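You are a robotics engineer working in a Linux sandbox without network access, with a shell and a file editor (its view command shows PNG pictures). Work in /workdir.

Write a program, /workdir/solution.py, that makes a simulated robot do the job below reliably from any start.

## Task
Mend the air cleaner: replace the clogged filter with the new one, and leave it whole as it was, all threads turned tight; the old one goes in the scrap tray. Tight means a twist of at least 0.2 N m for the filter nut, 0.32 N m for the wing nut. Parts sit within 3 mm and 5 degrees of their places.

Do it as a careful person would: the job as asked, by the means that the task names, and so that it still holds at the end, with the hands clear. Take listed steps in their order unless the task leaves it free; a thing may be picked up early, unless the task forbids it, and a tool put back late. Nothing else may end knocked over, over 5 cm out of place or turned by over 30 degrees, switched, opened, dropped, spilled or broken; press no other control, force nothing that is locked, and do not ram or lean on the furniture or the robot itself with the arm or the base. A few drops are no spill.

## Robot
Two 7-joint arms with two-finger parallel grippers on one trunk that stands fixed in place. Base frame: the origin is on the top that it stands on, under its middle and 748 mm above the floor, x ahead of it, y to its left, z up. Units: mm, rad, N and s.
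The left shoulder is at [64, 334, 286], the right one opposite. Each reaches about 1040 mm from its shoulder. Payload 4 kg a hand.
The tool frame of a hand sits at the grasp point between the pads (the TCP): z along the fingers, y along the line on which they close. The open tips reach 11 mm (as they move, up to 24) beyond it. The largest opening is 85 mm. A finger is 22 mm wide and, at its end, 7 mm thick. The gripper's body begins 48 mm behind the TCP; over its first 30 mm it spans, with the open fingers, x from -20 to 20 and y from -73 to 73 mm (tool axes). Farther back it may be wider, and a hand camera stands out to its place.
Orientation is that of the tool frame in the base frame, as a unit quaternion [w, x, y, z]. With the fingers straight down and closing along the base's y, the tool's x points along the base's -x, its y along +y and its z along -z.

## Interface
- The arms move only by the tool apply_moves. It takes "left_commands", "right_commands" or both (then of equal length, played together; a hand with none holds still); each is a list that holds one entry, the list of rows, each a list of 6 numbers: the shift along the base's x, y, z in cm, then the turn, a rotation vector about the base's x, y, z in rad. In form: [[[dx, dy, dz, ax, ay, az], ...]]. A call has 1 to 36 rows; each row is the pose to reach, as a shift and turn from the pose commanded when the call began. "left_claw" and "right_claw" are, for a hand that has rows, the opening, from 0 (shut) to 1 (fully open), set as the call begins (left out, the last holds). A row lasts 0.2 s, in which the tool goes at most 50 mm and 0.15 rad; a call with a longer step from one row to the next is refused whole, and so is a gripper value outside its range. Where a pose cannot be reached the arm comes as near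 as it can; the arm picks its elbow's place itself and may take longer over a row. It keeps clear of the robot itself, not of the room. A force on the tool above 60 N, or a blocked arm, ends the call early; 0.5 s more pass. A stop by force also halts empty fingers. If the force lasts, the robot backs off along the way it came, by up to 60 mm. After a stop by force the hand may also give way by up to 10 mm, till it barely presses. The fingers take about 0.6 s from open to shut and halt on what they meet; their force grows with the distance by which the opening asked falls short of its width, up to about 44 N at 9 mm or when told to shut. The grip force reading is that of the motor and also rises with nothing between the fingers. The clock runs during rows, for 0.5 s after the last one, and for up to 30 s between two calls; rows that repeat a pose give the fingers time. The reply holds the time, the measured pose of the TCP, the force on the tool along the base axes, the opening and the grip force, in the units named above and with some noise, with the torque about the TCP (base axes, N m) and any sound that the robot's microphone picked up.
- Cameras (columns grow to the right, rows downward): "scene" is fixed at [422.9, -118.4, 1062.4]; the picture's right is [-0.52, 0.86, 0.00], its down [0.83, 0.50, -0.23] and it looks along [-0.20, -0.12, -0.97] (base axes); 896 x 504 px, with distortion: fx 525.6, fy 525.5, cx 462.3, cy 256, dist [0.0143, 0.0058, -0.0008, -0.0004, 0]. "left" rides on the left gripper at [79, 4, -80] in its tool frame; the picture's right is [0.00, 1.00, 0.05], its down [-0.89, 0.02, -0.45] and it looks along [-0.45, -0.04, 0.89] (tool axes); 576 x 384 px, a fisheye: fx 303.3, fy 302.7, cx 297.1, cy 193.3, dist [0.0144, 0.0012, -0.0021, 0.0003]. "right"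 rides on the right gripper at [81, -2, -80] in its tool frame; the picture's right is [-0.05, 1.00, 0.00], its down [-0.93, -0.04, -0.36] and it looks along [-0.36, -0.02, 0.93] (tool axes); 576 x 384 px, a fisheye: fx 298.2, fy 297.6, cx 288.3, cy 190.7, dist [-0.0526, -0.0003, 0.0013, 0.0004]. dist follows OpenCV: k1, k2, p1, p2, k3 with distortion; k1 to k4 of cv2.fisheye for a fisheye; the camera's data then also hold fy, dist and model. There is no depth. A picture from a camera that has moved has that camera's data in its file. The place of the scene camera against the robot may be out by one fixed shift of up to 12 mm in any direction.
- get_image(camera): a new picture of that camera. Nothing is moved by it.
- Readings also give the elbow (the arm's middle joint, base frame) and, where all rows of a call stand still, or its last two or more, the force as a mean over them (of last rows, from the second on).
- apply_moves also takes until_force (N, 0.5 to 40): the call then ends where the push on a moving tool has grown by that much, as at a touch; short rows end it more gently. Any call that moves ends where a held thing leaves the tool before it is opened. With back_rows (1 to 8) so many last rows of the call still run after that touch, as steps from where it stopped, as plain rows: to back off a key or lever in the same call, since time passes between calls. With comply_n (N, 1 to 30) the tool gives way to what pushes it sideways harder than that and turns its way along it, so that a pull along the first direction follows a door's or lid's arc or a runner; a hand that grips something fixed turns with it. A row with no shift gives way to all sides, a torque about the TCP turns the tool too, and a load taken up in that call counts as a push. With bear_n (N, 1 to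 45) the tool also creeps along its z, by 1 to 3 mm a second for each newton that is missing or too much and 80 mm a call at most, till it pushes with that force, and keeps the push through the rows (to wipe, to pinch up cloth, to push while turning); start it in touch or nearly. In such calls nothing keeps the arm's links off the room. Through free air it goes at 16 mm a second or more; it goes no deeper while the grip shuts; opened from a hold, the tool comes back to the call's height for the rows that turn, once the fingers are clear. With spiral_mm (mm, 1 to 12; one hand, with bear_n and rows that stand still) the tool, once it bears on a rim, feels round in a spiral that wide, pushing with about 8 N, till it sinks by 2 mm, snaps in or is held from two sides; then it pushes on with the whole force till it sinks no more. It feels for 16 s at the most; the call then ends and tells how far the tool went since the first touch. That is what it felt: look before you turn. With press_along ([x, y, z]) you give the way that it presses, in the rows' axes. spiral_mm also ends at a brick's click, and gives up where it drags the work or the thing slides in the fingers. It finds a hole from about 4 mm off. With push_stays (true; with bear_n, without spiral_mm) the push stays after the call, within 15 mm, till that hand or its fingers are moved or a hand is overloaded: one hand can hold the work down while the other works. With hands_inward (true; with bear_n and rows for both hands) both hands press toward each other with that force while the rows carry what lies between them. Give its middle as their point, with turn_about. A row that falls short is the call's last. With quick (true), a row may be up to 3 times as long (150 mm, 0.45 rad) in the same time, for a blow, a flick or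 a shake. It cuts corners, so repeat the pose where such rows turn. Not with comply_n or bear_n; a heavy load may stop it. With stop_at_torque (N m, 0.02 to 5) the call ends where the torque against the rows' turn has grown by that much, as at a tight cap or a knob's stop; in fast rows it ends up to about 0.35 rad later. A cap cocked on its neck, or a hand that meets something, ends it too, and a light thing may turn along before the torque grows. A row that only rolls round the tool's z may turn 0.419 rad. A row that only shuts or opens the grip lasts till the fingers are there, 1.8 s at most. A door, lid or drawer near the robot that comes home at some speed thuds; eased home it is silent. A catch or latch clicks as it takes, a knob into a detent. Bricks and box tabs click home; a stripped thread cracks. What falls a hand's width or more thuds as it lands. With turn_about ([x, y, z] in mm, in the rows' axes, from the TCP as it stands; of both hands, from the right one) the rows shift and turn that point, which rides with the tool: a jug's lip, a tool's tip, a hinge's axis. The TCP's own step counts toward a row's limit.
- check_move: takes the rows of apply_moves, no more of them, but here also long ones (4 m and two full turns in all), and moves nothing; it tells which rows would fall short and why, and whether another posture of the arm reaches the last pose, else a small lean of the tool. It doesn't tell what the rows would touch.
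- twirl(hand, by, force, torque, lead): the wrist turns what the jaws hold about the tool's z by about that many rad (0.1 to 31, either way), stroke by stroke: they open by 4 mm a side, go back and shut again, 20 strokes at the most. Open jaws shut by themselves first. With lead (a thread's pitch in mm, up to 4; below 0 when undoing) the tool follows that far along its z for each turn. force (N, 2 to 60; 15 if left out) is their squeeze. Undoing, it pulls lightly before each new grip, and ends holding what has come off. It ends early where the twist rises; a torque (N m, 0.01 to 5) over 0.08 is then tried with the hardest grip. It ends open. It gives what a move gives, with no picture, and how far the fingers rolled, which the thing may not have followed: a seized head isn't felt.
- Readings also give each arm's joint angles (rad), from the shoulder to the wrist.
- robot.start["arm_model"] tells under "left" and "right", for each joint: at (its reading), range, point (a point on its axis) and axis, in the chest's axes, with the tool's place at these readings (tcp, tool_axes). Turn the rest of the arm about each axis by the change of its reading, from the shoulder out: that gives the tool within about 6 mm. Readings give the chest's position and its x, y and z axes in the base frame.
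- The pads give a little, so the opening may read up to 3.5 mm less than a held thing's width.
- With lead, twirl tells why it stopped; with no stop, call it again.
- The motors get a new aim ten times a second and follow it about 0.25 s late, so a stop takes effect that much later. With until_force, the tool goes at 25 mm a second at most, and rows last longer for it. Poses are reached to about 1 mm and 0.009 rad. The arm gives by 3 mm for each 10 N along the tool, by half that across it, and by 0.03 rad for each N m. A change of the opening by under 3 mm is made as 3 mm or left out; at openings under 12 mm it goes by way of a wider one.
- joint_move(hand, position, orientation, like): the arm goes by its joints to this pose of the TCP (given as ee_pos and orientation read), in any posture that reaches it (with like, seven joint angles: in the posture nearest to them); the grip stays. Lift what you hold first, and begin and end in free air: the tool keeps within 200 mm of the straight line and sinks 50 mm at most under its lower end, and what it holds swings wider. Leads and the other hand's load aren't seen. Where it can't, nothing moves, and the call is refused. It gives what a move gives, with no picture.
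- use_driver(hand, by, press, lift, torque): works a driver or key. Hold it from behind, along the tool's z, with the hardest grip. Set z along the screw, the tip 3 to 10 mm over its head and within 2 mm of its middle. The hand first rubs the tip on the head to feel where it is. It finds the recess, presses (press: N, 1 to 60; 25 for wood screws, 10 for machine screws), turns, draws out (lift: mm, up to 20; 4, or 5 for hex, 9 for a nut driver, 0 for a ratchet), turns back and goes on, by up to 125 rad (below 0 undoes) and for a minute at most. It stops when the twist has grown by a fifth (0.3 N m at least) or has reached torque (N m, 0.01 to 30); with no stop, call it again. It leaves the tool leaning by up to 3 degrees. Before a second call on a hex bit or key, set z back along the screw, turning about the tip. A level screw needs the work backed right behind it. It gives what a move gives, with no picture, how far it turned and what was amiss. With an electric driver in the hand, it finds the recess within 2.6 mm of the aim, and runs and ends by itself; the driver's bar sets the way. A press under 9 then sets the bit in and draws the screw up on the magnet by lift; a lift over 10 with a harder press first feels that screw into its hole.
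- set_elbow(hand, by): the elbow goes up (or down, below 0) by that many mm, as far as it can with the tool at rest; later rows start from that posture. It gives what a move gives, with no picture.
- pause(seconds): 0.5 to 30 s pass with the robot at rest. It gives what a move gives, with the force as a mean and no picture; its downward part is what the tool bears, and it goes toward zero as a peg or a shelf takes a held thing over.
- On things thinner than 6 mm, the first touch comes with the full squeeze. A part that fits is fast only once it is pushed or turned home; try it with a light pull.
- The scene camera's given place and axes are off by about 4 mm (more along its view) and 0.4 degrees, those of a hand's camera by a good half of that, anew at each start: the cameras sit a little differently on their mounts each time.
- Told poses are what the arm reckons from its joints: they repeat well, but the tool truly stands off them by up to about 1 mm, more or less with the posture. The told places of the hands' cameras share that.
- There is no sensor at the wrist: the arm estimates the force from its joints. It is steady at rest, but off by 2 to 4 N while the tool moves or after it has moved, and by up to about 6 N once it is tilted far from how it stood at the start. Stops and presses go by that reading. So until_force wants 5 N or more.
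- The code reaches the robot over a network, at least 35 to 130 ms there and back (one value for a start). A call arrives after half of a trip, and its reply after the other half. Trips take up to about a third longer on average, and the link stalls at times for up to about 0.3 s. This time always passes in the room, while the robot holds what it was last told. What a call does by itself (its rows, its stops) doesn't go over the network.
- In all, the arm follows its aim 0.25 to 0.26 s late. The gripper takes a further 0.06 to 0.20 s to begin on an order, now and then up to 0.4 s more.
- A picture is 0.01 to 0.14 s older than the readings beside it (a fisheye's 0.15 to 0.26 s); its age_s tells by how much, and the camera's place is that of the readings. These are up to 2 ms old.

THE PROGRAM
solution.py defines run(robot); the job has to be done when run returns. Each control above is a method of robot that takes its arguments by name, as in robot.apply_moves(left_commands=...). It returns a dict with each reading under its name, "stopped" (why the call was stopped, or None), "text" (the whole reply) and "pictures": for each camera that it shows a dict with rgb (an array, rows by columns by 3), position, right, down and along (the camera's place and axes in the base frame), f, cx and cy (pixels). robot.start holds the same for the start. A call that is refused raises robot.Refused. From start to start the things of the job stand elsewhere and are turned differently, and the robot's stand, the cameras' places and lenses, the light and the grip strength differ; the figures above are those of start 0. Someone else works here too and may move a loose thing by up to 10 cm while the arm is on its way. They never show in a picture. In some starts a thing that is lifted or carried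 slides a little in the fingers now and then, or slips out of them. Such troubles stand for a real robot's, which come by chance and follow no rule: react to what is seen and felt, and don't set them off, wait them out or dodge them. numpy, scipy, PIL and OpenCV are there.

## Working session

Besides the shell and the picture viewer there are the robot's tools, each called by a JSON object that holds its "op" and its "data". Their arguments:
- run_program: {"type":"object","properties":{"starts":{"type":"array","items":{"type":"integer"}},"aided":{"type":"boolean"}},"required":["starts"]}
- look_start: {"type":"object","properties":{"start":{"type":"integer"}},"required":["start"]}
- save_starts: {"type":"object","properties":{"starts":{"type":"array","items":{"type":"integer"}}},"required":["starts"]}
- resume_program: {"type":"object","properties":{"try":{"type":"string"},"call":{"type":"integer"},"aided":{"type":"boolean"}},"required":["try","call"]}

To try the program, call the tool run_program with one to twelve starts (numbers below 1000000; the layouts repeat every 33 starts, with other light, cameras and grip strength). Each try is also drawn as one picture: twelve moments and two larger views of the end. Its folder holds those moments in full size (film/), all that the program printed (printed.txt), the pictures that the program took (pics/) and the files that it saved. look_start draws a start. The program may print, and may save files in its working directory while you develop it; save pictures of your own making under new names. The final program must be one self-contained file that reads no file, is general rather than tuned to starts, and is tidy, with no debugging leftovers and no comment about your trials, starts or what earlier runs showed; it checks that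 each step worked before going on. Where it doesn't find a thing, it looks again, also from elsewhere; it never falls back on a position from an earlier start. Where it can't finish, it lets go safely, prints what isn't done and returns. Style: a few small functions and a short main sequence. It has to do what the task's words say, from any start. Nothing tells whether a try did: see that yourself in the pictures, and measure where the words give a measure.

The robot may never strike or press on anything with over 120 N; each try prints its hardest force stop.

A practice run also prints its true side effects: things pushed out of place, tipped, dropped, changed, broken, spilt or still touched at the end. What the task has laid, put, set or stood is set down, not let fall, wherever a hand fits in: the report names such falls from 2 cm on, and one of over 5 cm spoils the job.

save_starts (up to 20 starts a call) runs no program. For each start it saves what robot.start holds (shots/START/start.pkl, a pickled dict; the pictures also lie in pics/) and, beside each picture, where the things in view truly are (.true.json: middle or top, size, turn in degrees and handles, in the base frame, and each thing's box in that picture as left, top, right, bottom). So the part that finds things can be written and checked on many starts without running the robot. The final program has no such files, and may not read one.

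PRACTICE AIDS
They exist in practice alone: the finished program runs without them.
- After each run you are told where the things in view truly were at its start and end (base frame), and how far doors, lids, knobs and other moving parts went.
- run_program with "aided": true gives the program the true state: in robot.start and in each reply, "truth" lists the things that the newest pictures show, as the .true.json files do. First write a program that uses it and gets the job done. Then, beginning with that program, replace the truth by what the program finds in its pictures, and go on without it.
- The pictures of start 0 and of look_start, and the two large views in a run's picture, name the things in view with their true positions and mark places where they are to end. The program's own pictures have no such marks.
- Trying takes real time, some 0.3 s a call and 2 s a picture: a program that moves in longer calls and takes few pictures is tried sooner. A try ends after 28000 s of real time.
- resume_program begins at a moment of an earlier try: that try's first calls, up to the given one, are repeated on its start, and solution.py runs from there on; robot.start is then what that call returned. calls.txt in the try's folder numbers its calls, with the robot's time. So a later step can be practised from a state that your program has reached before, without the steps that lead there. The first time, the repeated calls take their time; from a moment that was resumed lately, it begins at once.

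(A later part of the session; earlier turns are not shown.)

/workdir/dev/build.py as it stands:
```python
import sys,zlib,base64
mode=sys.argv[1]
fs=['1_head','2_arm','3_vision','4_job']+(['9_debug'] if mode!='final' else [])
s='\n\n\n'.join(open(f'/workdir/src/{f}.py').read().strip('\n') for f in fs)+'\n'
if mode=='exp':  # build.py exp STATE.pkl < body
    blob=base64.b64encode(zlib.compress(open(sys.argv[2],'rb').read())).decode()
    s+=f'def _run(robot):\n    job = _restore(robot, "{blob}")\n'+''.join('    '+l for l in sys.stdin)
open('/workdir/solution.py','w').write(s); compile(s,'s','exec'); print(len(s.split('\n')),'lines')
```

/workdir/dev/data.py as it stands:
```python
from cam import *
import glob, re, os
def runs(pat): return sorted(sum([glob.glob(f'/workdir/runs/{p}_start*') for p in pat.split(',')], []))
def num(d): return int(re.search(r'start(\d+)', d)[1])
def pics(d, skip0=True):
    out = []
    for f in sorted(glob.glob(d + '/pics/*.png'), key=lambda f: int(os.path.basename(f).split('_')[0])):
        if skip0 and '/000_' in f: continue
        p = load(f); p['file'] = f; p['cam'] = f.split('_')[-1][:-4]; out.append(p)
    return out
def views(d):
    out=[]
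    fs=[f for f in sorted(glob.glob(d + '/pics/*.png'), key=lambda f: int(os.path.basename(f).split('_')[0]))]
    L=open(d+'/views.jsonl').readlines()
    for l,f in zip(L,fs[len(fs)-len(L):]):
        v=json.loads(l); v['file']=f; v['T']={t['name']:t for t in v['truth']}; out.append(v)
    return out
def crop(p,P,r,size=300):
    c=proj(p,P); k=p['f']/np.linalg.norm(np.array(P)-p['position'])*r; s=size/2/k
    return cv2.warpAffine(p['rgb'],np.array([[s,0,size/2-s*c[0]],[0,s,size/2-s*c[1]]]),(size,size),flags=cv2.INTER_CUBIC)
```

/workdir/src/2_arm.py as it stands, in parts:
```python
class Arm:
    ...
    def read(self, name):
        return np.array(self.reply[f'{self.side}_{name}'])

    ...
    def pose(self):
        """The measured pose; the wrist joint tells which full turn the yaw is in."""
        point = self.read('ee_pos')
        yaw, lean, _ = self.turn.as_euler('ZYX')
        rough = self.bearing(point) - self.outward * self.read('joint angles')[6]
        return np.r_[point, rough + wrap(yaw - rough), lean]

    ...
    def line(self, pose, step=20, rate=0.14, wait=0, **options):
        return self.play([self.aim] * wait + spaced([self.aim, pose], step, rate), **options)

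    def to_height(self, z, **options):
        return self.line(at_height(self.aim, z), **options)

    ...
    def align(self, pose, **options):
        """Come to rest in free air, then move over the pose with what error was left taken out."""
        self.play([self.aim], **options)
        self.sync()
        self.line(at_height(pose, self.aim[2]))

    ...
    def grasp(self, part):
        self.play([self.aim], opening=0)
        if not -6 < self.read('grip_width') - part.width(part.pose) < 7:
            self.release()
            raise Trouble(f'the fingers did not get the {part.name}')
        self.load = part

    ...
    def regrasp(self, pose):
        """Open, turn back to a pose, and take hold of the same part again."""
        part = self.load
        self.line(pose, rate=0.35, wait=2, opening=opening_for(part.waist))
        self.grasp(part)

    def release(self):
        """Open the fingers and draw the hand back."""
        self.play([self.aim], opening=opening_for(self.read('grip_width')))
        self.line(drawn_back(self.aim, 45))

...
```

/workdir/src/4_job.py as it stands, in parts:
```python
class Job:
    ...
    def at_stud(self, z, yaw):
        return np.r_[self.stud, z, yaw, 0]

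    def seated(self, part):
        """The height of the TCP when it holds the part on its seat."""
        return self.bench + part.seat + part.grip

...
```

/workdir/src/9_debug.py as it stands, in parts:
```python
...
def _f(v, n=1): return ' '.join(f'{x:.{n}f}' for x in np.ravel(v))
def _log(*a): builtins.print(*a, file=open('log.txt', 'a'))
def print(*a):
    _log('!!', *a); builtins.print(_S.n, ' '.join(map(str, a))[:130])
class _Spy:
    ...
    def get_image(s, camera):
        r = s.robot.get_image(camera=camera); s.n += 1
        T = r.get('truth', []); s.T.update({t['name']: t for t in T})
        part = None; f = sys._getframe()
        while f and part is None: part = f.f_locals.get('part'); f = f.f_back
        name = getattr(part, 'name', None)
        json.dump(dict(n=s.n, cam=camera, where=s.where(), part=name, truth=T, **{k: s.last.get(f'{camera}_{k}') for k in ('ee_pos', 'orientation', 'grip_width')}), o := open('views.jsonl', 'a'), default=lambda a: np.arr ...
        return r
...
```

```bash
cd /workdir/runs && awk '$1>=329 && $1<=558' 018_start116/log.txt | grep -v "check\|align\|release\|look p\|feel_top p" | cut -c1-150 | sed 's/put_on\///;s/put_aside\///' | head -75; cd ../dev; python - <<'E'
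from data import *
for v in views('/workdir/runs/018_start116'):
    if 'filter nut' in v['T'] and v['n']>100: t=v['T']['filter nut']; print(v['n'],t['centre'],t['yaw'],t['tilt'],end='; ')
E
```

```text
330 631 r take_off/travel p=120.8 164.6 206.8 y=-0.24 F=1 2 -1 Tz=0.09 w=13.6 q=1.4 0.5 -0.0 1.5 0.0 1.1 -1.7
333 634 r take_off p=121.9 163.7 160.1 y=-0.24 F=1 0 -0 Tz=0.08 w=56.0
334 636 r take_off/touch p=121.8 163.2 129.4 y=-0.24 F=2 1 -0 Tz=0.08 w=56.0
335 638 r take_off/grasp p=121.9 163.7 129.8 y=-0.24 F=2 2 0 Tz=0.07 w=25.6
336 641 r take_off/unscrew p=120.9 163.9 130.3 y=2.91 F=-1 3 0 Tz=0.05 w=25.6
337 642 r take_off/unscrew/load_is_free p=120.9 163.9 130.3 y=2.91 F=-1 6 -7 Tz=0.06 w=25.6
338 646 r take_off/unscrew/regrasp p=121.7 163.8 130.4 y=-0.24 F=-0 1 -2 Tz=0.02 w=56.0
339 647 r unscrew/regrasp/grasp p=121.7 163.8 130.2 y=-0.24 F=-0 2 -1 Tz=0.11 w=25.6
340 650 r take_off/unscrew p=121.5 163.7 131.1 y=2.90 F=1 1 -0 Tz=-0.01 w=25.6
341 651 r take_off/unscrew/load_is_free p=121.5 163.4 135.1 y=2.90 F=2 0 -1 Tz=0.06 w=25.6
342 652 r take_off p=121.7 163.0 185.0 y=2.90 F=1 0 -1 Tz=-0.06 w=25.6
345 658 r stow/set_down/travel p=240.1 299.3 51.1 y=1.10 F=1 0 -2 Tz=0.05 w=25.6 q=1.2 1.1 -0.3 0.9 0.3 1.2 -0.3
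346 661 r stow/set_down/touch p=240.4 299.7 22.7 y=1.10 F=1 0 0 Tz=-0.03 w=25.6 TOUCH
350 FIT filter nut x1 0.83 at 240 299 7 yaw=0 tilt=0 0s | err=-0.6 0.1 -0.5 yaw=-75.0 tilt=0
352 669 r pick/approach/travel p=241.0 298.8 69.7 y=1.10 F=1 -0 -1 Tz=-0.02 w=84.8 q=1.2 1.1 -0.3 0.9 0.3 1.2 -0.3
354 FIT filter nut x1 0.84 at 241 299 7 yaw=0 tilt=0 0s | err=-0.4 0.2 -0.5 yaw=-75.0 tilt=0
357 675 r pick/touch p=240.6 299.5 24.7 y=1.09 F=1 0 -0 Tz=0.08 w=56.0
358 676 r pick/grasp p=240.6 299.6 25.0 y=1.09 F=1 0 -0 Tz=0.09 w=25.6
362 683 r lower_onto_stud/travel p=121.3 163.8 184.4 y=2.90 F=2 1 -2 Tz=0.04 w=25.6 q=1.0 0.7 -0.8 1.5 0.5 1.2 1.0
365 687 r lower_onto_stud/touch p=121.1 164.0 138.5 y=2.90 F=1 -1 -0 Tz=0.16 w=25.6 TOUCH
366 693 r start_thread p=122.0 164.0 137.9 y=-0.24 F=1 -4 4 Tz=0.08 w=25.6
367 693 r start_thread/load_is_free p=122.0 164.0 137.9 y=-0.24 F=2 -2 -2 Tz=0.13 w=25.6
368 697 r screw_down/regrasp p=121.3 164.4 127.5 y=2.90 F=1 0 -0 Tz=-0.01 w=56.4
369 699 r screw_down/regrasp/grasp p=121.0 164.1 127.9 y=2.90 F=1 -2 0 Tz=0.04 w=25.2
370 701 r screw_down p=121.6 164.3 127.6 y=1.19 F=2 -2 1 Tz=0.19 w=25.2 TORQUE
371 702 r screw_down/tighten p=121.6 164.3 127.6 y=1.16 F=2 -0 0 Tz=0.11 w=25.2
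372 704 r screw_down/tighten p=121.6 164.3 127.6 y=1.12 F=2 0 -2 Tz=0.23 w=25.2
373 705 r screw_down/tighten p=121.6 164.3 127.6 y=1.08 F=2 0 -1 Tz=0.33 w=25.2
374 707 r screw_down/tighten p=121.7 164.3 127.6 y=1.05 F=2 0 -1 Tz=0.29 w=25.2
375 708 r screw_down/tighten p=121.7 164.3 127.6 y=1.01 F=2 0 -1 Tz=0.33 w=25.2
376 709 r screw_down/tighten p=121.7 164.3 127.6 y=0.96 F=2 0 -1 Tz=0.33 w=25.2
377 711 r screw_down/tighten p=121.7 164.3 127.6 y=0.92 F=1 1 -1 Tz=0.45 w=25.2
378 712 r screw_down/tighten p=121.7 164.2 127.6 y=0.88 F=1 1 -1 Tz=0.36 w=25.2
379 713 r screw_down/tighten p=121.7 164.2 127.6 y=0.84 F=1 1 -1 Tz=0.39 w=25.2
380 715 r screw_down/tighten p=121.7 164.2 127.6 y=0.80 F=2 1 -1 Tz=0.39 w=25.2
381 716 r screw_down/tighten p=121.7 164.2 127.6 y=0.77 F=2 1 -1 Tz=0.31 w=25.2
382 718 r screw_down/tighten p=121.8 164.2 127.6 y=0.72 F=2 0 -1 Tz=0.32 w=25.2
383 719 r screw_down/tighten p=121.8 164.2 127.6 y=0.69 F=2 0 -1 Tz=0.43 w=25.2
384 720 r screw_down/tighten p=121.8 164.2 127.6 y=0.65 F=2 0 -1 Tz=0.43 w=25.2
385 722 r screw_down/tighten p=121.8 164.2 127.6 y=0.61 F=2 1 -1 Tz=0.46 w=25.2
391 728 r feel_top/touch p=121.4 164.7 151.1 y=0.59 F=0 0 1 Tz=0.04 w=13.6 TOUCH
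394 731 r take_off/travel p=121.4 164.7 205.8 y=-0.24 F=2 0 -1 Tz=-0.01 w=13.6 q=1.4 0.5 -0.1 1.5 0.0 1.1 -1.7
397 734 r take_off p=121.2 163.6 159.4 y=-0.24 F=2 1 0 Tz=0.10 w=56.4
398 737 r take_off/touch p=121.3 163.2 129.3 y=-0.24 F=1 0 -0 Tz=0.04 w=56.4
399 738 r take_off/grasp p=121.6 163.7 129.6 y=-0.24 F=2 3 -0 Tz=0.03 w=26.0
400 741 r take_off/unscrew p=121.4 164.1 130.4 y=2.91 F=0 3 -1 Tz=0.10 w=26.0
401 742 r take_off/unscrew/load_is_free p=121.4 164.1 130.5 y=2.91 F=0 4 -9 Tz=0.10 w=26.0
402 746 r take_off/unscrew/regrasp p=120.6 164.2 130.5 y=-0.24 F=1 0 -1 Tz=0.04 w=56.4
403 747 r unscrew/regrasp/grasp p=121.1 163.9 130.4 y=-0.24 F=-0 2 0 Tz=0.05 w=26.0
404 750 r take_off/unscrew p=121.6 163.5 131.0 y=2.90 F=2 0 -1 Tz=0.13 w=26.0
405 751 r take_off/unscrew/load_is_free p=121.6 163.5 134.1 y=2.90 F=2 0 -3 Tz=0.04 w=26.0
406 753 r take_off p=121.4 163.5 184.5 y=2.90 F=1 1 -1 Tz=0.00 w=26.0
421 760 r stow/set_down/travel p=225.2 284.3 51.4 y=0.91 F=1 1 -1 Tz=0.10 w=26.0 q=1.2 1.0 -0.3 1.0 0.3 1.1 -0.6
422 763 r stow/set_down/touch p=224.0 284.1 22.8 y=0.91 F=0 0 0 Tz=0.12 w=26.0 TOUCH
426 FIT filter nut x1 0.83 at 226 283 7 yaw=0 tilt=0 0s | err=0.0 0.4 -0.5 yaw=-35.0 tilt=0
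428 770 r pick/approach/travel p=226.0 283.2 69.8 y=0.51 F=1 0 -0 Tz=0.11 w=85.2 q=1.2 1.0 -0.2 1.0 0.2 1.1 -0.9
430 FIT filter nut x1 0.84 at 226 284 7 yaw=0 tilt=0 0s | err=0.1 0.5 -0.5 yaw=-35.0 tilt=0
433 776 r pick/touch p=225.5 283.1 24.4 y=0.50 F=2 0 -0 Tz=0.04 w=56.4
434 778 r pick/grasp p=225.5 283.2 24.8 y=0.50 F=2 0 -0 Tz=0.03 w=26.0
438 785 r lower_onto_stud/travel p=121.8 164.0 184.2 y=2.90 F=1 1 -2 Tz=-0.02 w=26.0 q=1.0 0.7 -0.9 1.5 0.6 1.2 1.0
441 790 r lower_onto_stud/touch p=121.6 163.6 138.5 y=2.90 F=3 0 -1 Tz=0.07 w=26.0 TOUCH
442 795 r start_thread p=121.3 164.0 137.7 y=-0.24 F=2 -2 8 Tz=-0.04 w=26.0
443 796 r start_thread/load_is_free p=121.3 164.0 137.8 y=-0.24 F=2 3 -2 Tz=0.00 w=26.0
444 800 r screw_down/regrasp p=122.0 163.6 128.0 y=2.90 F=1 1 0 Tz=0.08 w=55.5
445 801 r screw_down/regrasp/grasp p=121.8 163.9 127.9 y=2.90 F=1 2 1 Tz=0.14 w=26.0
446 804 r screw_down p=121.0 163.6 127.5 y=0.45 F=2 -0 1 Tz=-0.30 w=26.0 TORQUE
447 805 r screw_down/tighten p=121.0 163.6 127.5 y=0.43 F=1 -1 -1 Tz=0.27 w=26.0
448 806 r screw_down/tighten p=121.0 163.6 127.5 y=0.39 F=1 -0 1 Tz=0.11 w=26.0
449 808 r screw_down/tighten p=121.0 163.6 127.5 y=0.35 F=2 1 -2 Tz=0.36 w=26.0
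450 809 r screw_down/tighten p=121.0 163.7 127.5 y=0.32 F=1 1 -1 Tz=0.30 w=26.0
451 811 r screw_down/tighten p=121.0 163.7 127.4 y=0.27 F=2 1 -1 Tz=0.33 w=26.0
452 812 r screw_down/tighten p=121.0 163.7 127.4 y=0.24 F=1 0 -1 Tz=0.35 w=26.0
453 813 r screw_down/tighten p=121.0 163.7 127.4 y=0.19 F=1 0 -1 Tz=0.38 w=26.0
454 815 r screw_down/tighten p=121.0 163.7 127.4 y=0.16 F=2 0 -1 Tz=0.39 w=26.0
455 816 r screw_down/tighten p=121.0 163.8 127.4 y=0.11 F=2 0 -1 Tz=0.33 w=26.0
180 [211.0, 285.0, 7.0] -85.0 0; 186 [211.0, 285.0, 7.0] -85.0 0; 190 [211.0, 285.0, 7.0] -85.0 0; 207 [211.0, 285.0, 7.0] -85.0 0; 214 [211.0, 285.0, 7.0] -85.0 0; 225 [211.0, 285.0, 7.0] -85.0 0; 229 [211.0, 285.0, 7.0] -85.0 0; 233 [211.0, 285.0, 7.0] -85.0 0; 240 [211.0, 285.0, 7.0] -85.0 0; 252 [211.0, 285.0, 7.0] -85.0 0; 256 [211.0, 285.0, 7.0] -85.0 0; 275 [211.0, 285.0, 7.0] -85.0 0; 281 [211.0, 285.0, 7.0] -85.0 0; 302 [211.0, 285.0, 7.0] -85.0 0; 350 [241.0, 299.0, 7.0] -75.0 0; 354 [241.0, 299.0, 7.0] -75.0 0; 426 [226.0, 283.0, 7.0] -35.0 0; 430 [226.0, 283.0, 7.0] -35.0 0; 488 [226.0, 285.0, 7.0] -9.0 0; 492 [226.0, 285.0, 7.0] -9.0 0; 515 [225.0, 285.0, 7.0] -20.0 0; 519 [260.0, 193.0, 7.0] -23.0 0; 523 [260.0, 193.0, 7.0] -23.0 0; 527 [260.0, 193.0, 7.0] -23.0 0; 531 [260.0, 193.0, 7.0] -23.0 0; 
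```

```bash
cd /workdir/runs && for s in 116 120 129; do echo == $s; grep -h "travel\|joint_move\|^!!" 018_start$s/log.txt | grep -B14 "no way" | sed 's/ F=.*w=[0-9.]*//;s/\/travel//;s/\/count_reachable.*short: row [0-9.]* (/ /;s/; short by.*//;s/the arm would meet//' | awk '/check/{sub(/.*row/,"");printf "%s;",substr($0,1,22);next}{print "\n"$0}' | grep -v '^$' | cut -c1-260; done; for s in 106 112 116 120 129 130; do echo $s $(grep -c "check" 018_start$s/log.txt) $(grep -c joint_move 018_start$s/log.txt); done
```

```text
== 116
235 468 l approach/park p=199.3 700.2 400.0 y=1.20 q=-0.7 0.2 0.6 1.4 -0.1 1.6 0.1
237 476 r pick/approach p=415.7 -64.1 217.5 y=0.39 l=-0.13 q=0.6 0.3 -0.1 1.8 0.1 0.9 -0.3
238 483 r pick/approach p=219.1 382.4 107.4 y=1.36 l=-0.21 q=1.3 1.1 -0.3 0.8 0.3 1.1 -0.1
246 499 r stow/set_down p=359.1 -207.6 166.1 y=-1.04 l=-0.20 q=1.0 0.2 0.5 2.1 0.1 0.8 -1.6
247 502 r stow/set_down p=286.7 -417.1 88.3 y=-2.18 l=-0.21 q=0.4 0.4 0.7 2.4 -0.1 0.5 -1.8
254 514 r pick/approach p=285.7 -419.2 106.0 y=-0.38 q=1.9 -0.4 2.2 2.5 0.6 0.6 -0.6
 20: joint 1 at its en; 23: joint 1 at its en; 17: joint 1 at its en; 20: joint 1 at its en; 22: joint 1 at its en; 24: joint 1 at its en; 18: joint 1 at its en; 22: joint 1 at its en;
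!! put_on: the right arm has no way to where it has to go
--
!! put_on: the filter nut is not down on its seat
394 731 r put_aside/take_off p=121.4 164.7 205.8 y=-0.24 q=1.4 0.5 -0.1 1.5 0.0 1.1 -1.7
 15:  the other arm; 17:  the other arm; 14:  the other arm; 16:  the other arm; 15:  the other arm; 17:  the other arm; 14:  the other arm; 16:  the other arm; 14:  the other arm; 16:  the other arm; 13:  the other arm; 16:  the other arm;
!! put_on: the right arm has no way to where it has to go
--
483 858 r stow/set_down p=225.7 284.8 51.4 y=0.70 q=1.2 1.0 -0.3 1.0 0.3 1.1 -0.8
490 871 r pick/approach p=226.6 285.2 102.8 y=2.71 q=1.1 1.0 -0.6 1.0 0.6 1.3 1.1
 9:  the other arm; 14:  the other arm; 8:  the other arm; 9:  the other arm; 9:  the other arm; 13:  the other arm; 7:  the other arm; 9:  the other arm; 8:  the other arm; 12:  the other arm; 7:  the other arm; 8:  the other arm;
!! put_on: the right arm has no way to where it has to go
== 120
232 462 r approach/park p=199.2 -700.2 399.9 y=-1.20 q=-0.5 0.3 1.0 1.4 -0.2 1.6 0.2
234 470 l pick/approach p=434.5 142.1 198.2 y=-0.47 l=0.28 q=0.7 0.6 0.4 1.5 -0.2 1.4 0.2
235 475 l pick/approach p=227.0 -65.8 101.2 y=-1.18 l=0.40 q=1.2 0.8 0.1 1.4 -0.1 1.3 0.1
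243 491 l scrap/set_down p=253.5 391.0 104.0 y=0.31 l=0.39 q=0.2 0.5 0.7 2.2 -0.3 0.9 0.4
250 500 l search/overlook p=329.6 345.7 239.1 y=0.00 q=0.5 -0.0 0.6 2.1 0.0 1.0 0.0
254 502 l search/overlook p=304.5 442.6 238.6 y=0.01 q=0.3 -0.0 0.8 2.1 0.0 1.0 0.4
 33:  the other arm; 33:  the other arm; 28:  the other arm; 33:  the other arm; 33:  the other arm; 33:  the other arm; 28:  the other arm; 33:  the other arm;
!! put_on: the left arm has no way to where it has to go
== 129
334 656 l put_on/lower_onto_stud p=155.3 -66.4 180.2 y=0.24 q=1.6 0.4 0.4 1.8 -0.2 0.9 -1.4
415 829 l pick/approach p=270.7 225.3 132.3 y=-0.46 q=2.6 -0.3 2.0 2.4 0.4 0.6 -0.4
 15: joint 1 at its en; 19: joint 1 at its en; 13: joint 1 at its en; 15: joint 1 at its en; 16: joint 1 at its en; 19: joint 1 at its en; 13: joint 1 at its en; 16: joint 1 at its en; 17: joint 1 at its en; 20: joint 1 at its en; 14: joint 1 at its en; 17: jo
!! put_on: the left arm has no way to where it has to go
106 1 0
112 1 0
116 43 1
120 9 0
129 13 3
130 4 0
```

```bash
cd /workdir/runs && for s in 120 129; do echo == $s; grep -h -B2 -A45 "slipped" 018_start$s/log.txt | grep "FIT\|^!!\|left the tool\|grasp p\|set_down/touch" | grep -v regrasp | sed 's/ F=.*Tz=[-0-9.]*//;s/ q=.*stopped in//;s/(.* hand): the held thing//;s/the commanded.*//' | cut -c1-170; done; grep -B4 "did not get" 018_start12[09]/log.txt -h | cut -c1-150
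```

```text
== 120
438 840 r put_on/pick/grasp p=269.3 -180.0 21.0 y=0.64 w=16.8
440 843 r put_on/lower_onto_stud/travel p=236.2 -17.4 95.6 y=1.93 w=0.0 row 13  left the tool; 
!! put_on: the wing nut slipped out of the hand
448 FIT wing nut x2 0.60 at 242 -50 5 yaw=142 tilt=0 9s | err=-2.0 1.5 -0.0 yaw=53.0 tilt=0
452 FIT wing nut x1 0.55 at 243 -52 5 yaw=141 tilt=0 0s | err=-1.0 -0.2 -0.0 yaw=53.0 tilt=0
456 871 r put_on/pick/grasp p=243.7 -52.1 21.8 y=0.88 w=16.8
== 129
182 383 l stow/set_down/travel p=267.8 -205.9 44.4 y=-0.97 w=0.0 row 14  left the tool; 
!! put_aside: the filter nut slipped out of the hand
190 FIT filter nut x2 0.76 at 248 -178 -1 yaw=0 tilt=0 1s | err=0.0 1.8 0.4 yaw=33.0 tilt=0
209 425 l pick/take_off/grasp p=155.5 -66.3 101.6 y=-1.32 w=53.5
214 440 l stow/set_down/touch p=254.3 479.3 54.6 y=0.66 w=52.8 TOUCH
218 FIT clogged filter x1 0.82 at 255 480 21 yaw=0 tilt=0 0s | err=-0.0 0.8 -0.1 yaw=24.0 tilt=0
222 FIT clogged filter x1 0.26 at 276 525 19 yaw=158 tilt=90 0s | err=-59.0 1.9 -2.0 yaw=22.0 tilt=0
232 FIT clogged filter x2 0.70 at 335 524 21 yaw=0 tilt=0 13s | err=0.0 1.0 -0.1 yaw=22.0 tilt=0
236 FIT clogged filter x1 0.80 at 335 524 21 yaw=0 tilt=0 0s | err=-0.5 0.6 -0.1 yaw=22.0 tilt=0
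240 490 l scrap/pick/grasp p=331.5 523.3 54.0 y=-0.19 l=-0.20 w=54.4
305 613 l put_on/pick/grasp p=248.0 -178.8 17.3 y=-0.61 w=25.9
307 616 l put_on/lower_onto_stud/travel p=195.9 -115.4 177.0 y=-0.13 w=0.0 row 11  left the tool; 
!! put_on: the filter nut slipped out of the hand
315 FIT filter nut x2 0.80 at 203 -124 -1 yaw=0 tilt=0 1s | err=-1.2 1.2 -4.6 yaw=131.0 tilt=0
319 FIT filter nut x1 0.86 at 204 -123 -1 yaw=0 tilt=0 0s | err=0.0 2.2 -4.6 yaw=131.0 tilt=0
327 FIT filter nut x1 0.86 at 204 -123 -1 yaw=0 tilt=0 0s | err=0.0 1.6 -4.6 yaw=131.0 tilt=0
332 652 l put_on/pick/grasp p=204.6 -123.8 20.3 y=-0.46 w=25.9
450 866 l put_on/pick/grasp p=286.2 239.8 88.3 y=0.02 w=44.9
452 868 l put_on/lower_onto_stud/travel p=256.7 172.0 115.9 y=-0.27 w=0.0 row 6  left the tool; 
!! put_on: the filter cover slipped out of the hand
460 FIT filter cover x2 0.67 at 282 226 38 yaw=0 tilt=0 2s | err=-0.2 1.2 0.5 yaw=-51.0 tilt=0
464 FIT filter cover x1 0.55 at 282 226 38 yaw=0 tilt=0 1s | err=-0.4 1.2 0.5 yaw=-51.0 tilt=0
468 888 l put_on/pick/grasp p=281.6 225.7 87.2 y=-1.03 w=44.4
484 FIT wing nut x1 0.57 at 284 -59 1 yaw=40 tilt=0 1s | err=0.4 0.1 0.4 yaw=130.0 tilt=0
488 922 l put_on/pick/grasp p=284.1 -59.5 17.5 y=-0.88 w=17.6
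495 933 r put_on/screw_down/regrasp p=215.2 89.4 156.3 y=2.79 F=-1 0 -0 Tz=-0.13 w=56.0
496 935 r screw_down/regrasp/grasp p=215.0 89.7 156.2 y=2.79 F=-2 0 1 Tz=-0.15 w=40.4
497 936 r regrasp/grasp/release p=215.0 89.7 156.3 y=2.79 F=-1 -0 0 Tz=-0.13 w=66.4
498 937 r regrasp/grasp/release p=215.2 89.4 201.5 y=2.79 F=-0 -0 -0 Tz=-0.13 w=66.4
!! put_on: the fingers did not get the wing nut
--
530 996 l put_on/screw_down/regrasp p=155.4 -65.9 156.5 y=0.25 F=0 -0 -1 Tz=0.13 w=55.9
531 998 l screw_down/regrasp/grasp p=155.5 -66.2 157.0 y=0.25 F=1 0 -0 Tz=0.12 w=43.2
532 999 l regrasp/grasp/release p=155.5 -66.3 157.0 y=0.25 F=1 -1 -1 Tz=0.10 w=69.1
533 1000 l regrasp/grasp/release p=155.4 -65.5 202.2 y=0.25 F=1 -0 -2 Tz=-0.03 w=69.1
!! put_on: the fingers did not get the wing nut
```

```bash
cd /workdir && ls runs/018_start106/state*; grep "^==" runs/018_start106/log.txt | tail -4; sed -n '/^39[5-9] /p;/^31[5-9] /p' runs/018_start106/log.txt | cut -c1-100; python dev/build.py exp runs/018_start106/$(ls runs/018_start106 | grep state_2 | tail -1) <<'E'
arm = job.main; part = job.wing_nut if arm.aim[2] > 140 else job.nut
first, last = job.stroke; z = job.seated(part) + 1.5
arm.align(job.at_stud(z, last), opening=56); arm.to_height(z); arm.grasp(part)
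def probe():
    T = [arm.read('ft_torque')[2]] + [robot.robot.pause(seconds=0.5)['right_ft_torque'][2] for _ in range(7)]
    robot.get_image(camera='right'); t = robot.T.get(part.name, {})
    _log('#', f'{arm.aim[3]:.2f} {arm.pose[3]:.2f} nut={t.get("yaw")} z={t.get("foot_top_z")} T={np.mean(T):.2f}+-{np.std(T):.2f} w={arm.read("grip_width")}', _f(T[:4], 2))
    return np.mean(T)
probe()
for stroke in range(2):
    if stroke == 0: arm.line(job.at_stud(z, 0.3 if part.winged else 2.5))
    while arm.aim[3] > (first if part.winged else 0.8):
        arm.line(arm.aim - [0, 0, 0, 0.1, 0])
        if probe() > 3: return
    if not part.winged: break
    arm.regrasp(job.at_stud(z, arm.aim[3] + np.pi))
arm.release()
E
```

```text
runs/018_start106/state_0.pkl
runs/018_start106/state_103.pkl
runs/018_start106/state_118.pkl
runs/018_start106/state_183.pkl
runs/018_start106/state_20.pkl
runs/018_start106/state_214.pkl
runs/018_start106/state_234.pkl
runs/018_start106/state_25.pkl
runs/018_start106/state_332.pkl
runs/018_start106/state_352.pkl
runs/018_start106/state_39.pkl
runs/018_start106/state_418.pkl
== 234 put_on filter nut bench=-5.1 scale=0.963 stud=138.8 106.0 -0.24 2.90
== 332 put_on filter cover bench=-5.1 scale=0.963 stud=138.8 106.0 -0.24 2.90
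== 352 put_on wing nut bench=-5.1 scale=0.963 stud=138.8 106.0 -0.24 2.90
== 418 withdraw bench=-5.1 scale=0.963 stud=138.8 106.0 -0.24 2.90
315 619 r screw_down/regrasp/grasp p=138.8 106.0 125.1 y=2.90 F=0 -1 -0 Tz=0.05 w=26.0
316 623 r put_on/screw_down p=138.8 106.2 124.6 y=-0.24 F=1 -1 0 Tz=-0.02 w=26.0
317 627 r put_on/screw_down/regrasp p=139.0 106.3 125.0 y=2.90 F=-0 1 -1 Tz=0.05 w=56.5
318 629 r screw_down/regrasp/grasp p=138.8 106.1 125.4 y=2.90 F=-0 1 -1 Tz=0.03 w=26.0
319 630 r put_on/screw_down p=138.9 106.1 125.2 y=2.16 F=2 0 3 Tz=0.32 w=26.0 TORQUE
395 792 r put_on/screw_down/regrasp p=138.2 105.5 156.3 y=2.90 F=-0 -1 -0 Tz=-0.01 w=55.6
396 793 r screw_down/regrasp/grasp p=137.8 105.9 156.4 y=2.90 F=0 -0 -0 Tz=0.07 w=17.2
397 797 r put_on/screw_down p=139.6 105.9 156.0 y=-0.25 F=3 -1 0 Tz=0.08 w=17.2
398 801 r put_on/screw_down/regrasp p=138.8 106.0 156.3 y=2.89 F=0 0 -0 Tz=0.05 w=55.6
399 802 r screw_down/regrasp/grasp p=138.4 106.1 155.9 y=2.89 F=0 1 0 Tz=0.06 w=17.2
1103 lines
```

{"op": "resume_program", "data": {"try": "018_start106", "call": 399, "aided": true}}

```text
start 106: the program ran to its end; ended at 802 s after 0 calls; force stops 0; side effects: cleaner knob is still touched; picture: runs/019_start106/film.png
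truly, at the start (base frame, mm): new filter middle [260.0, 57.0, 23.0], turned 34.0 degrees; filter cover middle [139.0, 106.0, 86.0], turned -95.0 degrees; wing nut middle [139.0, 106.0, 141.0], turned 8.0 degrees; cleaner scrap top [242.0, -79.0, -2.0], turned -95.0 degrees; leaflet middle [477.0, 154.0, 125.0], turned -97.0 degrees; scrap tray middle [242.0, -79.0, 12.0], turned -95.0 degrees
truly, at the end (base frame, mm): new filter middle [139.0, 106.0, 70.0], turned 47.0 degrees; filter cover middle [139.0, 107.0, 86.0], turned -99.0 degrees; wing nut middle [139.0, 106.0, 141.0], turned 160.0 degrees; clogged filter middle [240.0, -76.0, 27.0], turned -117.0 degrees; cleaner scrap top [242.0, -79.0, -2.0], turned -95.0 degrees; scrap tray middle [242.0, -79.0, 12.0], turned -95.0 degrees; leaflet middle [477.0, 154.0, 125.0], turned -97.0 degrees
FAIL TypeError('cannot unpack non-iterable NoneType object')
```

{"op": "resume_program", "data": {"try": "018_start106", "call": 318, "aided": true}}

```text
start 106: the program ran to its end; ended at 629 s after 0 calls; force stops 0; side effects: cleaner nut is still touched; picture: runs/020_start106/film.png
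truly, at the start (base frame, mm): new filter middle [260.0, 57.0, 23.0], turned 34.0 degrees; filter cover middle [139.0, 106.0, 86.0], turned -95.0 degrees; wing nut middle [139.0, 106.0, 141.0], turned 8.0 degrees; cleaner scrap top [242.0, -79.0, -2.0], turned -95.0 degrees; leaflet middle [477.0, 154.0, 125.0], turned -97.0 degrees; scrap tray middle [242.0, -79.0, 12.0], turned -95.0 degrees
truly, at the end (base frame, mm): new filter middle [139.0, 106.0, 70.0], turned 47.0 degrees; filter cover middle [286.0, -270.0, 40.0], turned -156.0 degrees; filter nut middle [139.0, 106.0, 106.0], turned 17.0 degrees; wing nut middle [225.0, 316.0, 4.0], turned -102.0 degrees; clogged filter middle [240.0, -76.0, 27.0], turned -117.0 degrees; cleaner scrap top [242.0, -79.0, -2.0], turned -95.0 degrees; scrap tray middle [242.0, -79.0, 12.0], turned -95.0 degrees; leaflet middle [477.0, 154.0, 125.0], turned -97.0 degrees
FAIL TypeError('cannot unpack non-iterable NoneType object')
```

```bash
cd /workdir/runs; for d in 019* 020*; do echo $d; grep "^#\|heard\|sound\|crack\|Error" $d/log.txt | cut -c1-160; done
```

```text
019_start106
TypeError: cannot unpack non-iterable NoneType object
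020_start106
TypeError: cannot unpack non-iterable NoneType object
```

```bash
cd /workdir && sed -n '/^def _run/,$p' solution.py | tail -n +3 | sed 's/^    //' > dev/exp_tight.txt; python dev/build.py exp runs/018_start106/state_234.pkl < dev/exp_tight.txt
```

```text
1103 lines
```

{"op": "resume_program", "data": {"try": "018_start106", "call": 399, "aided": true}}

```text
start 106: the program ran to its end; ended at 1147 s after 352 calls; force stops 0; side effects: none; picture: runs/021_start106/film.png
truly, at the start (base frame, mm): new filter middle [260.0, 57.0, 23.0], turned 34.0 degrees; filter cover middle [139.0, 106.0, 86.0], turned -95.0 degrees; wing nut middle [139.0, 106.0, 141.0], turned 8.0 degrees; cleaner scrap top [242.0, -79.0, -2.0], turned -95.0 degrees; leaflet middle [477.0, 154.0, 125.0], turned -97.0 degrees; scrap tray middle [242.0, -79.0, 12.0], turned -95.0 degrees
truly, at the end (base frame, mm): filter cover middle [139.0, 107.0, 86.0], turned -99.0 degrees; wing nut middle [139.0, 106.0, 141.0], turned -172.0 degrees; clogged filter middle [240.0, -76.0, 27.0], turned -117.0 degrees; cleaner scrap top [242.0, -79.0, -2.0], turned -95.0 degrees; scrap tray middle [242.0, -79.0, 12.0], turned -95.0 degrees; leaflet middle [477.0, 154.0, 125.0], turned -97.0 degrees
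END cpu 2
```

{"op": "resume_program", "data": {"try": "018_start106", "call": 318, "aided": true}}

```text
start 106: the program ran to its end; ended at 791 s after 168 calls; force stops 0; side effects: none; picture: runs/022_start106/film.png
truly, at the start (base frame, mm): new filter middle [260.0, 57.0, 23.0], turned 34.0 degrees; filter cover middle [139.0, 106.0, 86.0], turned -95.0 degrees; wing nut middle [139.0, 106.0, 141.0], turned 8.0 degrees; cleaner scrap top [242.0, -79.0, -2.0], turned -95.0 degrees; leaflet middle [477.0, 154.0, 125.0], turned -97.0 degrees; scrap tray middle [242.0, -79.0, 12.0], turned -95.0 degrees
truly, at the end (base frame, mm): new filter middle [139.0, 106.0, 70.0], turned 47.0 degrees; filter cover middle [286.0, -270.0, 40.0], turned -156.0 degrees; filter nut middle [139.0, 106.0, 106.0], turned -61.0 degrees; wing nut middle [225.0, 316.0, 4.0], turned -102.0 degrees; clogged filter middle [240.0, -76.0, 27.0], turned -117.0 degrees; cleaner scrap top [242.0, -79.0, -2.0], turned -95.0 degrees; scrap tray middle [242.0, -79.0, 12.0], turned -95.0 degrees; leaflet middle [477.0, 154.0, 125.0], turned -97.0 degrees
END cpu 1
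```

```bash
cd /workdir/runs; for d in 021* 022*; do echo $d; grep "^#\|heard\|sound\|crack\|Error" $d/log.txt | cut -c1-160; done
```

```text
021_start106
# 2.90 2.90 nut=160.0 z=[132.0, 151.0] T=0.08+-0.01 w=17.2 0.06 0.07 0.07 0.09
# 0.20 0.20 nut=5.0 z=[131.0, 151.0] T=0.22+-0.01 w=17.2 0.21 0.22 0.23 0.22
# 0.10 0.10 nut=-1.0 z=[131.0, 151.0] T=0.10+-0.06 w=17.2 0.02 0.00 0.06 0.20
# -0.00 0.01 nut=-8.0 z=[131.0, 151.0] T=0.18+-0.11 w=17.2 0.31 0.27 0.32 -0.03
# -0.10 -0.09 nut=-15.0 z=[131.0, 151.0] T=0.18+-0.10 w=17.2 0.34 0.08 0.28 0.04
# -0.20 -0.19 nut=-21.0 z=[131.0, 151.0] T=0.19+-0.16 w=17.2 0.41 0.33 0.30 0.03
# -0.30 -0.29 nut=-28.0 z=[131.0, 151.0] T=0.30+-0.17 w=17.2 0.44 0.40 0.44 0.11
# 2.74 2.76 nut=-34.0 z=[131.0, 151.0] T=0.18+-0.32 w=16.8 0.57 -0.14 0.52 -0.28
# 2.64 2.66 nut=-41.0 z=[131.0, 151.0] T=0.17+-0.40 w=16.8 0.73 0.01 0.15 -0.19
# 2.54 2.57 nut=-47.0 z=[131.0, 151.0] T=0.23+-0.38 w=16.8 0.94 0.26 0.07 0.11
# 2.44 2.47 nut=-53.0 z=[131.0, 151.0] T=0.43+-0.36 w=16.8 0.70 1.08 0.26 0.03
# 2.34 2.38 nut=-57.0 z=[131.0, 151.0] T=0.52+-0.42 w=16.8 1.28 0.90 0.18 0.85
# 2.24 2.27 nut=-63.0 z=[131.0, 151.0] T=0.44+-0.43 w=16.8 1.25 0.15 0.86 0.06
# 2.14 2.17 nut=-67.0 z=[131.0, 151.0] T=0.22+-0.23 w=16.8 0.43 0.50 0.49 -0.07
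# 2.04 2.08 nut=-68.0 z=[131.0, 151.0] T=0.62+-0.40 w=17.2 1.33 1.03 0.50 0.79
# 1.94 1.96 nut=-68.0 z=[131.0, 151.0] T=0.09+-0.39 w=17.2 0.99 0.26 0.05 -0.10
# 1.84 1.87 nut=-68.0 z=[131.0, 151.0] T=0.27+-0.26 w=17.2 0.70 -0.05 0.36 0.42
# 1.74 1.77 nut=-68.0 z=[131.0, 151.0] T=0.10+-0.42 w=16.8 0.82 0.22 0.43 0.18
# 1.64 1.66 nut=-68.0 z=[131.0, 151.0] T=0.26+-0.32 w=16.4 0.71 0.50 0.34 0.26
# 1.54 1.58 nut=-71.0 z=[131.0, 151.0] T=0.84+-0.35 w=16.4 1.22 0.62 1.21 0.86
# 1.44 1.48 nut=-76.0 z=[131.0, 151.0] T=0.76+-0.42 w=16.4 1.61 1.22 0.85 0.66
# 1.34 1.39 nut=-82.0 z=[131.0, 151.0] T=0.98+-0.27 w=16.4 1.27 1.37 0.84 1.18
# 1.24 1.29 nut=-87.0 z=[131.0, 151.0] T=0.97+-0.38 w=16.4 1.64 1.30 1.24 1.00
# 1.14 1.20 nut=-93.0 z=[131.0, 151.0] T=0.98+-0.27 w=16.4 1.49 1.21 1.21 0.96
# 1.04 1.10 nut=-98.0 z=[131.0, 151.0] T=1.15+-0.32 w=16.4 1.81 1.47 1.19 1.09
# 0.94 1.00 nut=-104.0 z=[131.0, 151.0] T=1.26+-0.25 w=16.8 1.85 1.46 1.21 1.04
# 0.84 0.90 nut=-110.0 z=[131.0, 151.0] T=1.21+-0.45 w=16.8 2.05 1.54 1.28 1.33
# 0.74 0.81 nut=-115.0 z=[131.0, 151.0] T=1.33+-0.44 w=16.8 2.23 1.42 1.45 1.66
# 0.64 0.71 nut=-121.0 z=[131.0, 151.0] T=1.41+-0.37 w=16.8 1.98 2.03 1.33 1.16
# 0.54 0.61 nut=-127.0 z=[131.0, 151.0] T=1.53+-0.45 w=16.8 2.27 1.85 1.70 1.68
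# 0.44 0.52 nut=-132.0 z=[131.0, 151.0] T=1.59+-0.44 w=16.8 2.26 2.00 1.88 1.71
# 0.34 0.41 nut=-138.0 z=[131.0, 151.0] T=1.63+-0.44 w=16.8 2.53 2.16 1.42 1.13
# 0.24 0.32 nut=-143.0 z=[131.0, 151.0] T=1.71+-0.48 w=16.8 2.25 2.36 2.19 1.46
# 0.14 0.22 nut=-149.0 z=[131.0, 151.0] T=1.59+-0.61 w=17.2 2.76 2.35 1.66 1.48
# 0.04 0.12 nut=-154.0 z=[131.0, 151.0] T=1.56+-0.64 w=17.2 2.86 2.33 1.60 1.36
# -0.06 0.02 nut=-160.0 z=[131.0, 151.0] T=1.78+-0.58 w=17.2 3.01 1.92 1.63 1.97
# -0.16 -0.07 nut=-166.0 z=[131.0, 151.0] T=1.75+-0.69 w=17.2 3.09 2.51 1.63 1.37
# -0.26 -0.17 nut=-171.0 z=[131.0, 151.0] T=1.82+-0.72 w=17.2 3.11 2.52 2.45 1.56
022_start106
# 2.90 2.89 nut=17.0 z=[99.0, 114.0] T=0.04+-0.01 w=26.0 0.04 0.04 0.03 0.04
# 2.40 2.40 nut=-11.0 z=[99.0, 114.0] T=-0.05+-0.01 w=26.0 -0.07 -0.06 -0.04 -0.05
# 2.30 2.29 nut=-17.0 z=[99.0, 114.0] T=0.12+-0.09 w=26.0 0.03 0.15 0.05 0.03
# 2.20 2.19 nut=-22.0 z=[99.0, 114.0] T=0.01+-0.15 w=26.0 0.12 0.19 -0.16 0.03
# 2.10 2.10 nut=-27.0 z=[99.0, 114.0] T=0.14+-0.26 w=26.0 -0.15 -0.39 0.33 0.16
# 2.00 2.01 nut=-31.0 z=[99.0, 114.0] T=0.23+-0.28 w=26.0 -0.09 0.47 0.52 -0.11
# 1.90 1.91 nut=-35.0 z=[99.0, 114.0] T=0.20+-0.40 w=26.0 0.70 0.53 -0.24 -0.35
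# 1.80 1.82 nut=-38.0 z=[99.0, 114.0] T=0.10+-0.39 w=25.6 0.58 -0.13 -0.51 -0.50
# 1.70 1.71 nut=-39.0 z=[99.0, 114.0] T=0.21+-0.38 w=25.2 0.71 -0.21 -0.31 0.42
# 1.60 1.62 nut=-44.0 z=[99.0, 114.0] T=0.48+-0.31 w=25.2 1.08 0.09 0.39 0.67
# 1.50 1.53 nut=-48.0 z=[99.0, 114.0] T=0.45+-0.36 w=25.2 0.59 0.14 0.84 0.59
# 1.40 1.44 nut=-52.0 z=[99.0, 114.0] T=0.66+-0.48 w=25.2 1.45 0.97 0.85 -0.06
# 1.30 1.34 nut=-56.0 z=[99.0, 114.0] T=0.63+-0.52 w=25.2 1.48 1.01 0.78 -0.08
# 1.20 1.24 nut=-60.0 z=[99.0, 114.0] T=0.39+-0.61 w=25.6 1.66 0.52 0.95 0.43
# 1.10 1.14 nut=-61.0 z=[99.0, 114.0] T=0.06+-0.56 w=26.0 1.48 0.23 -0.13 -0.25
# 1.00 1.04 nut=-61.0 z=[99.0, 114.0] T=0.24+-0.46 w=26.0 1.20 0.67 0.32 0.15
# 0.90 0.92 nut=-61.0 z=[99.0, 114.0] T=0.04+-0.47 w=26.0 1.06 0.31 -0.28 -0.48
# 0.80 0.81 nut=-61.0 z=[99.0, 114.0] T=0.16+-0.29 w=25.2 0.70 0.31 0.04 -0.32
```

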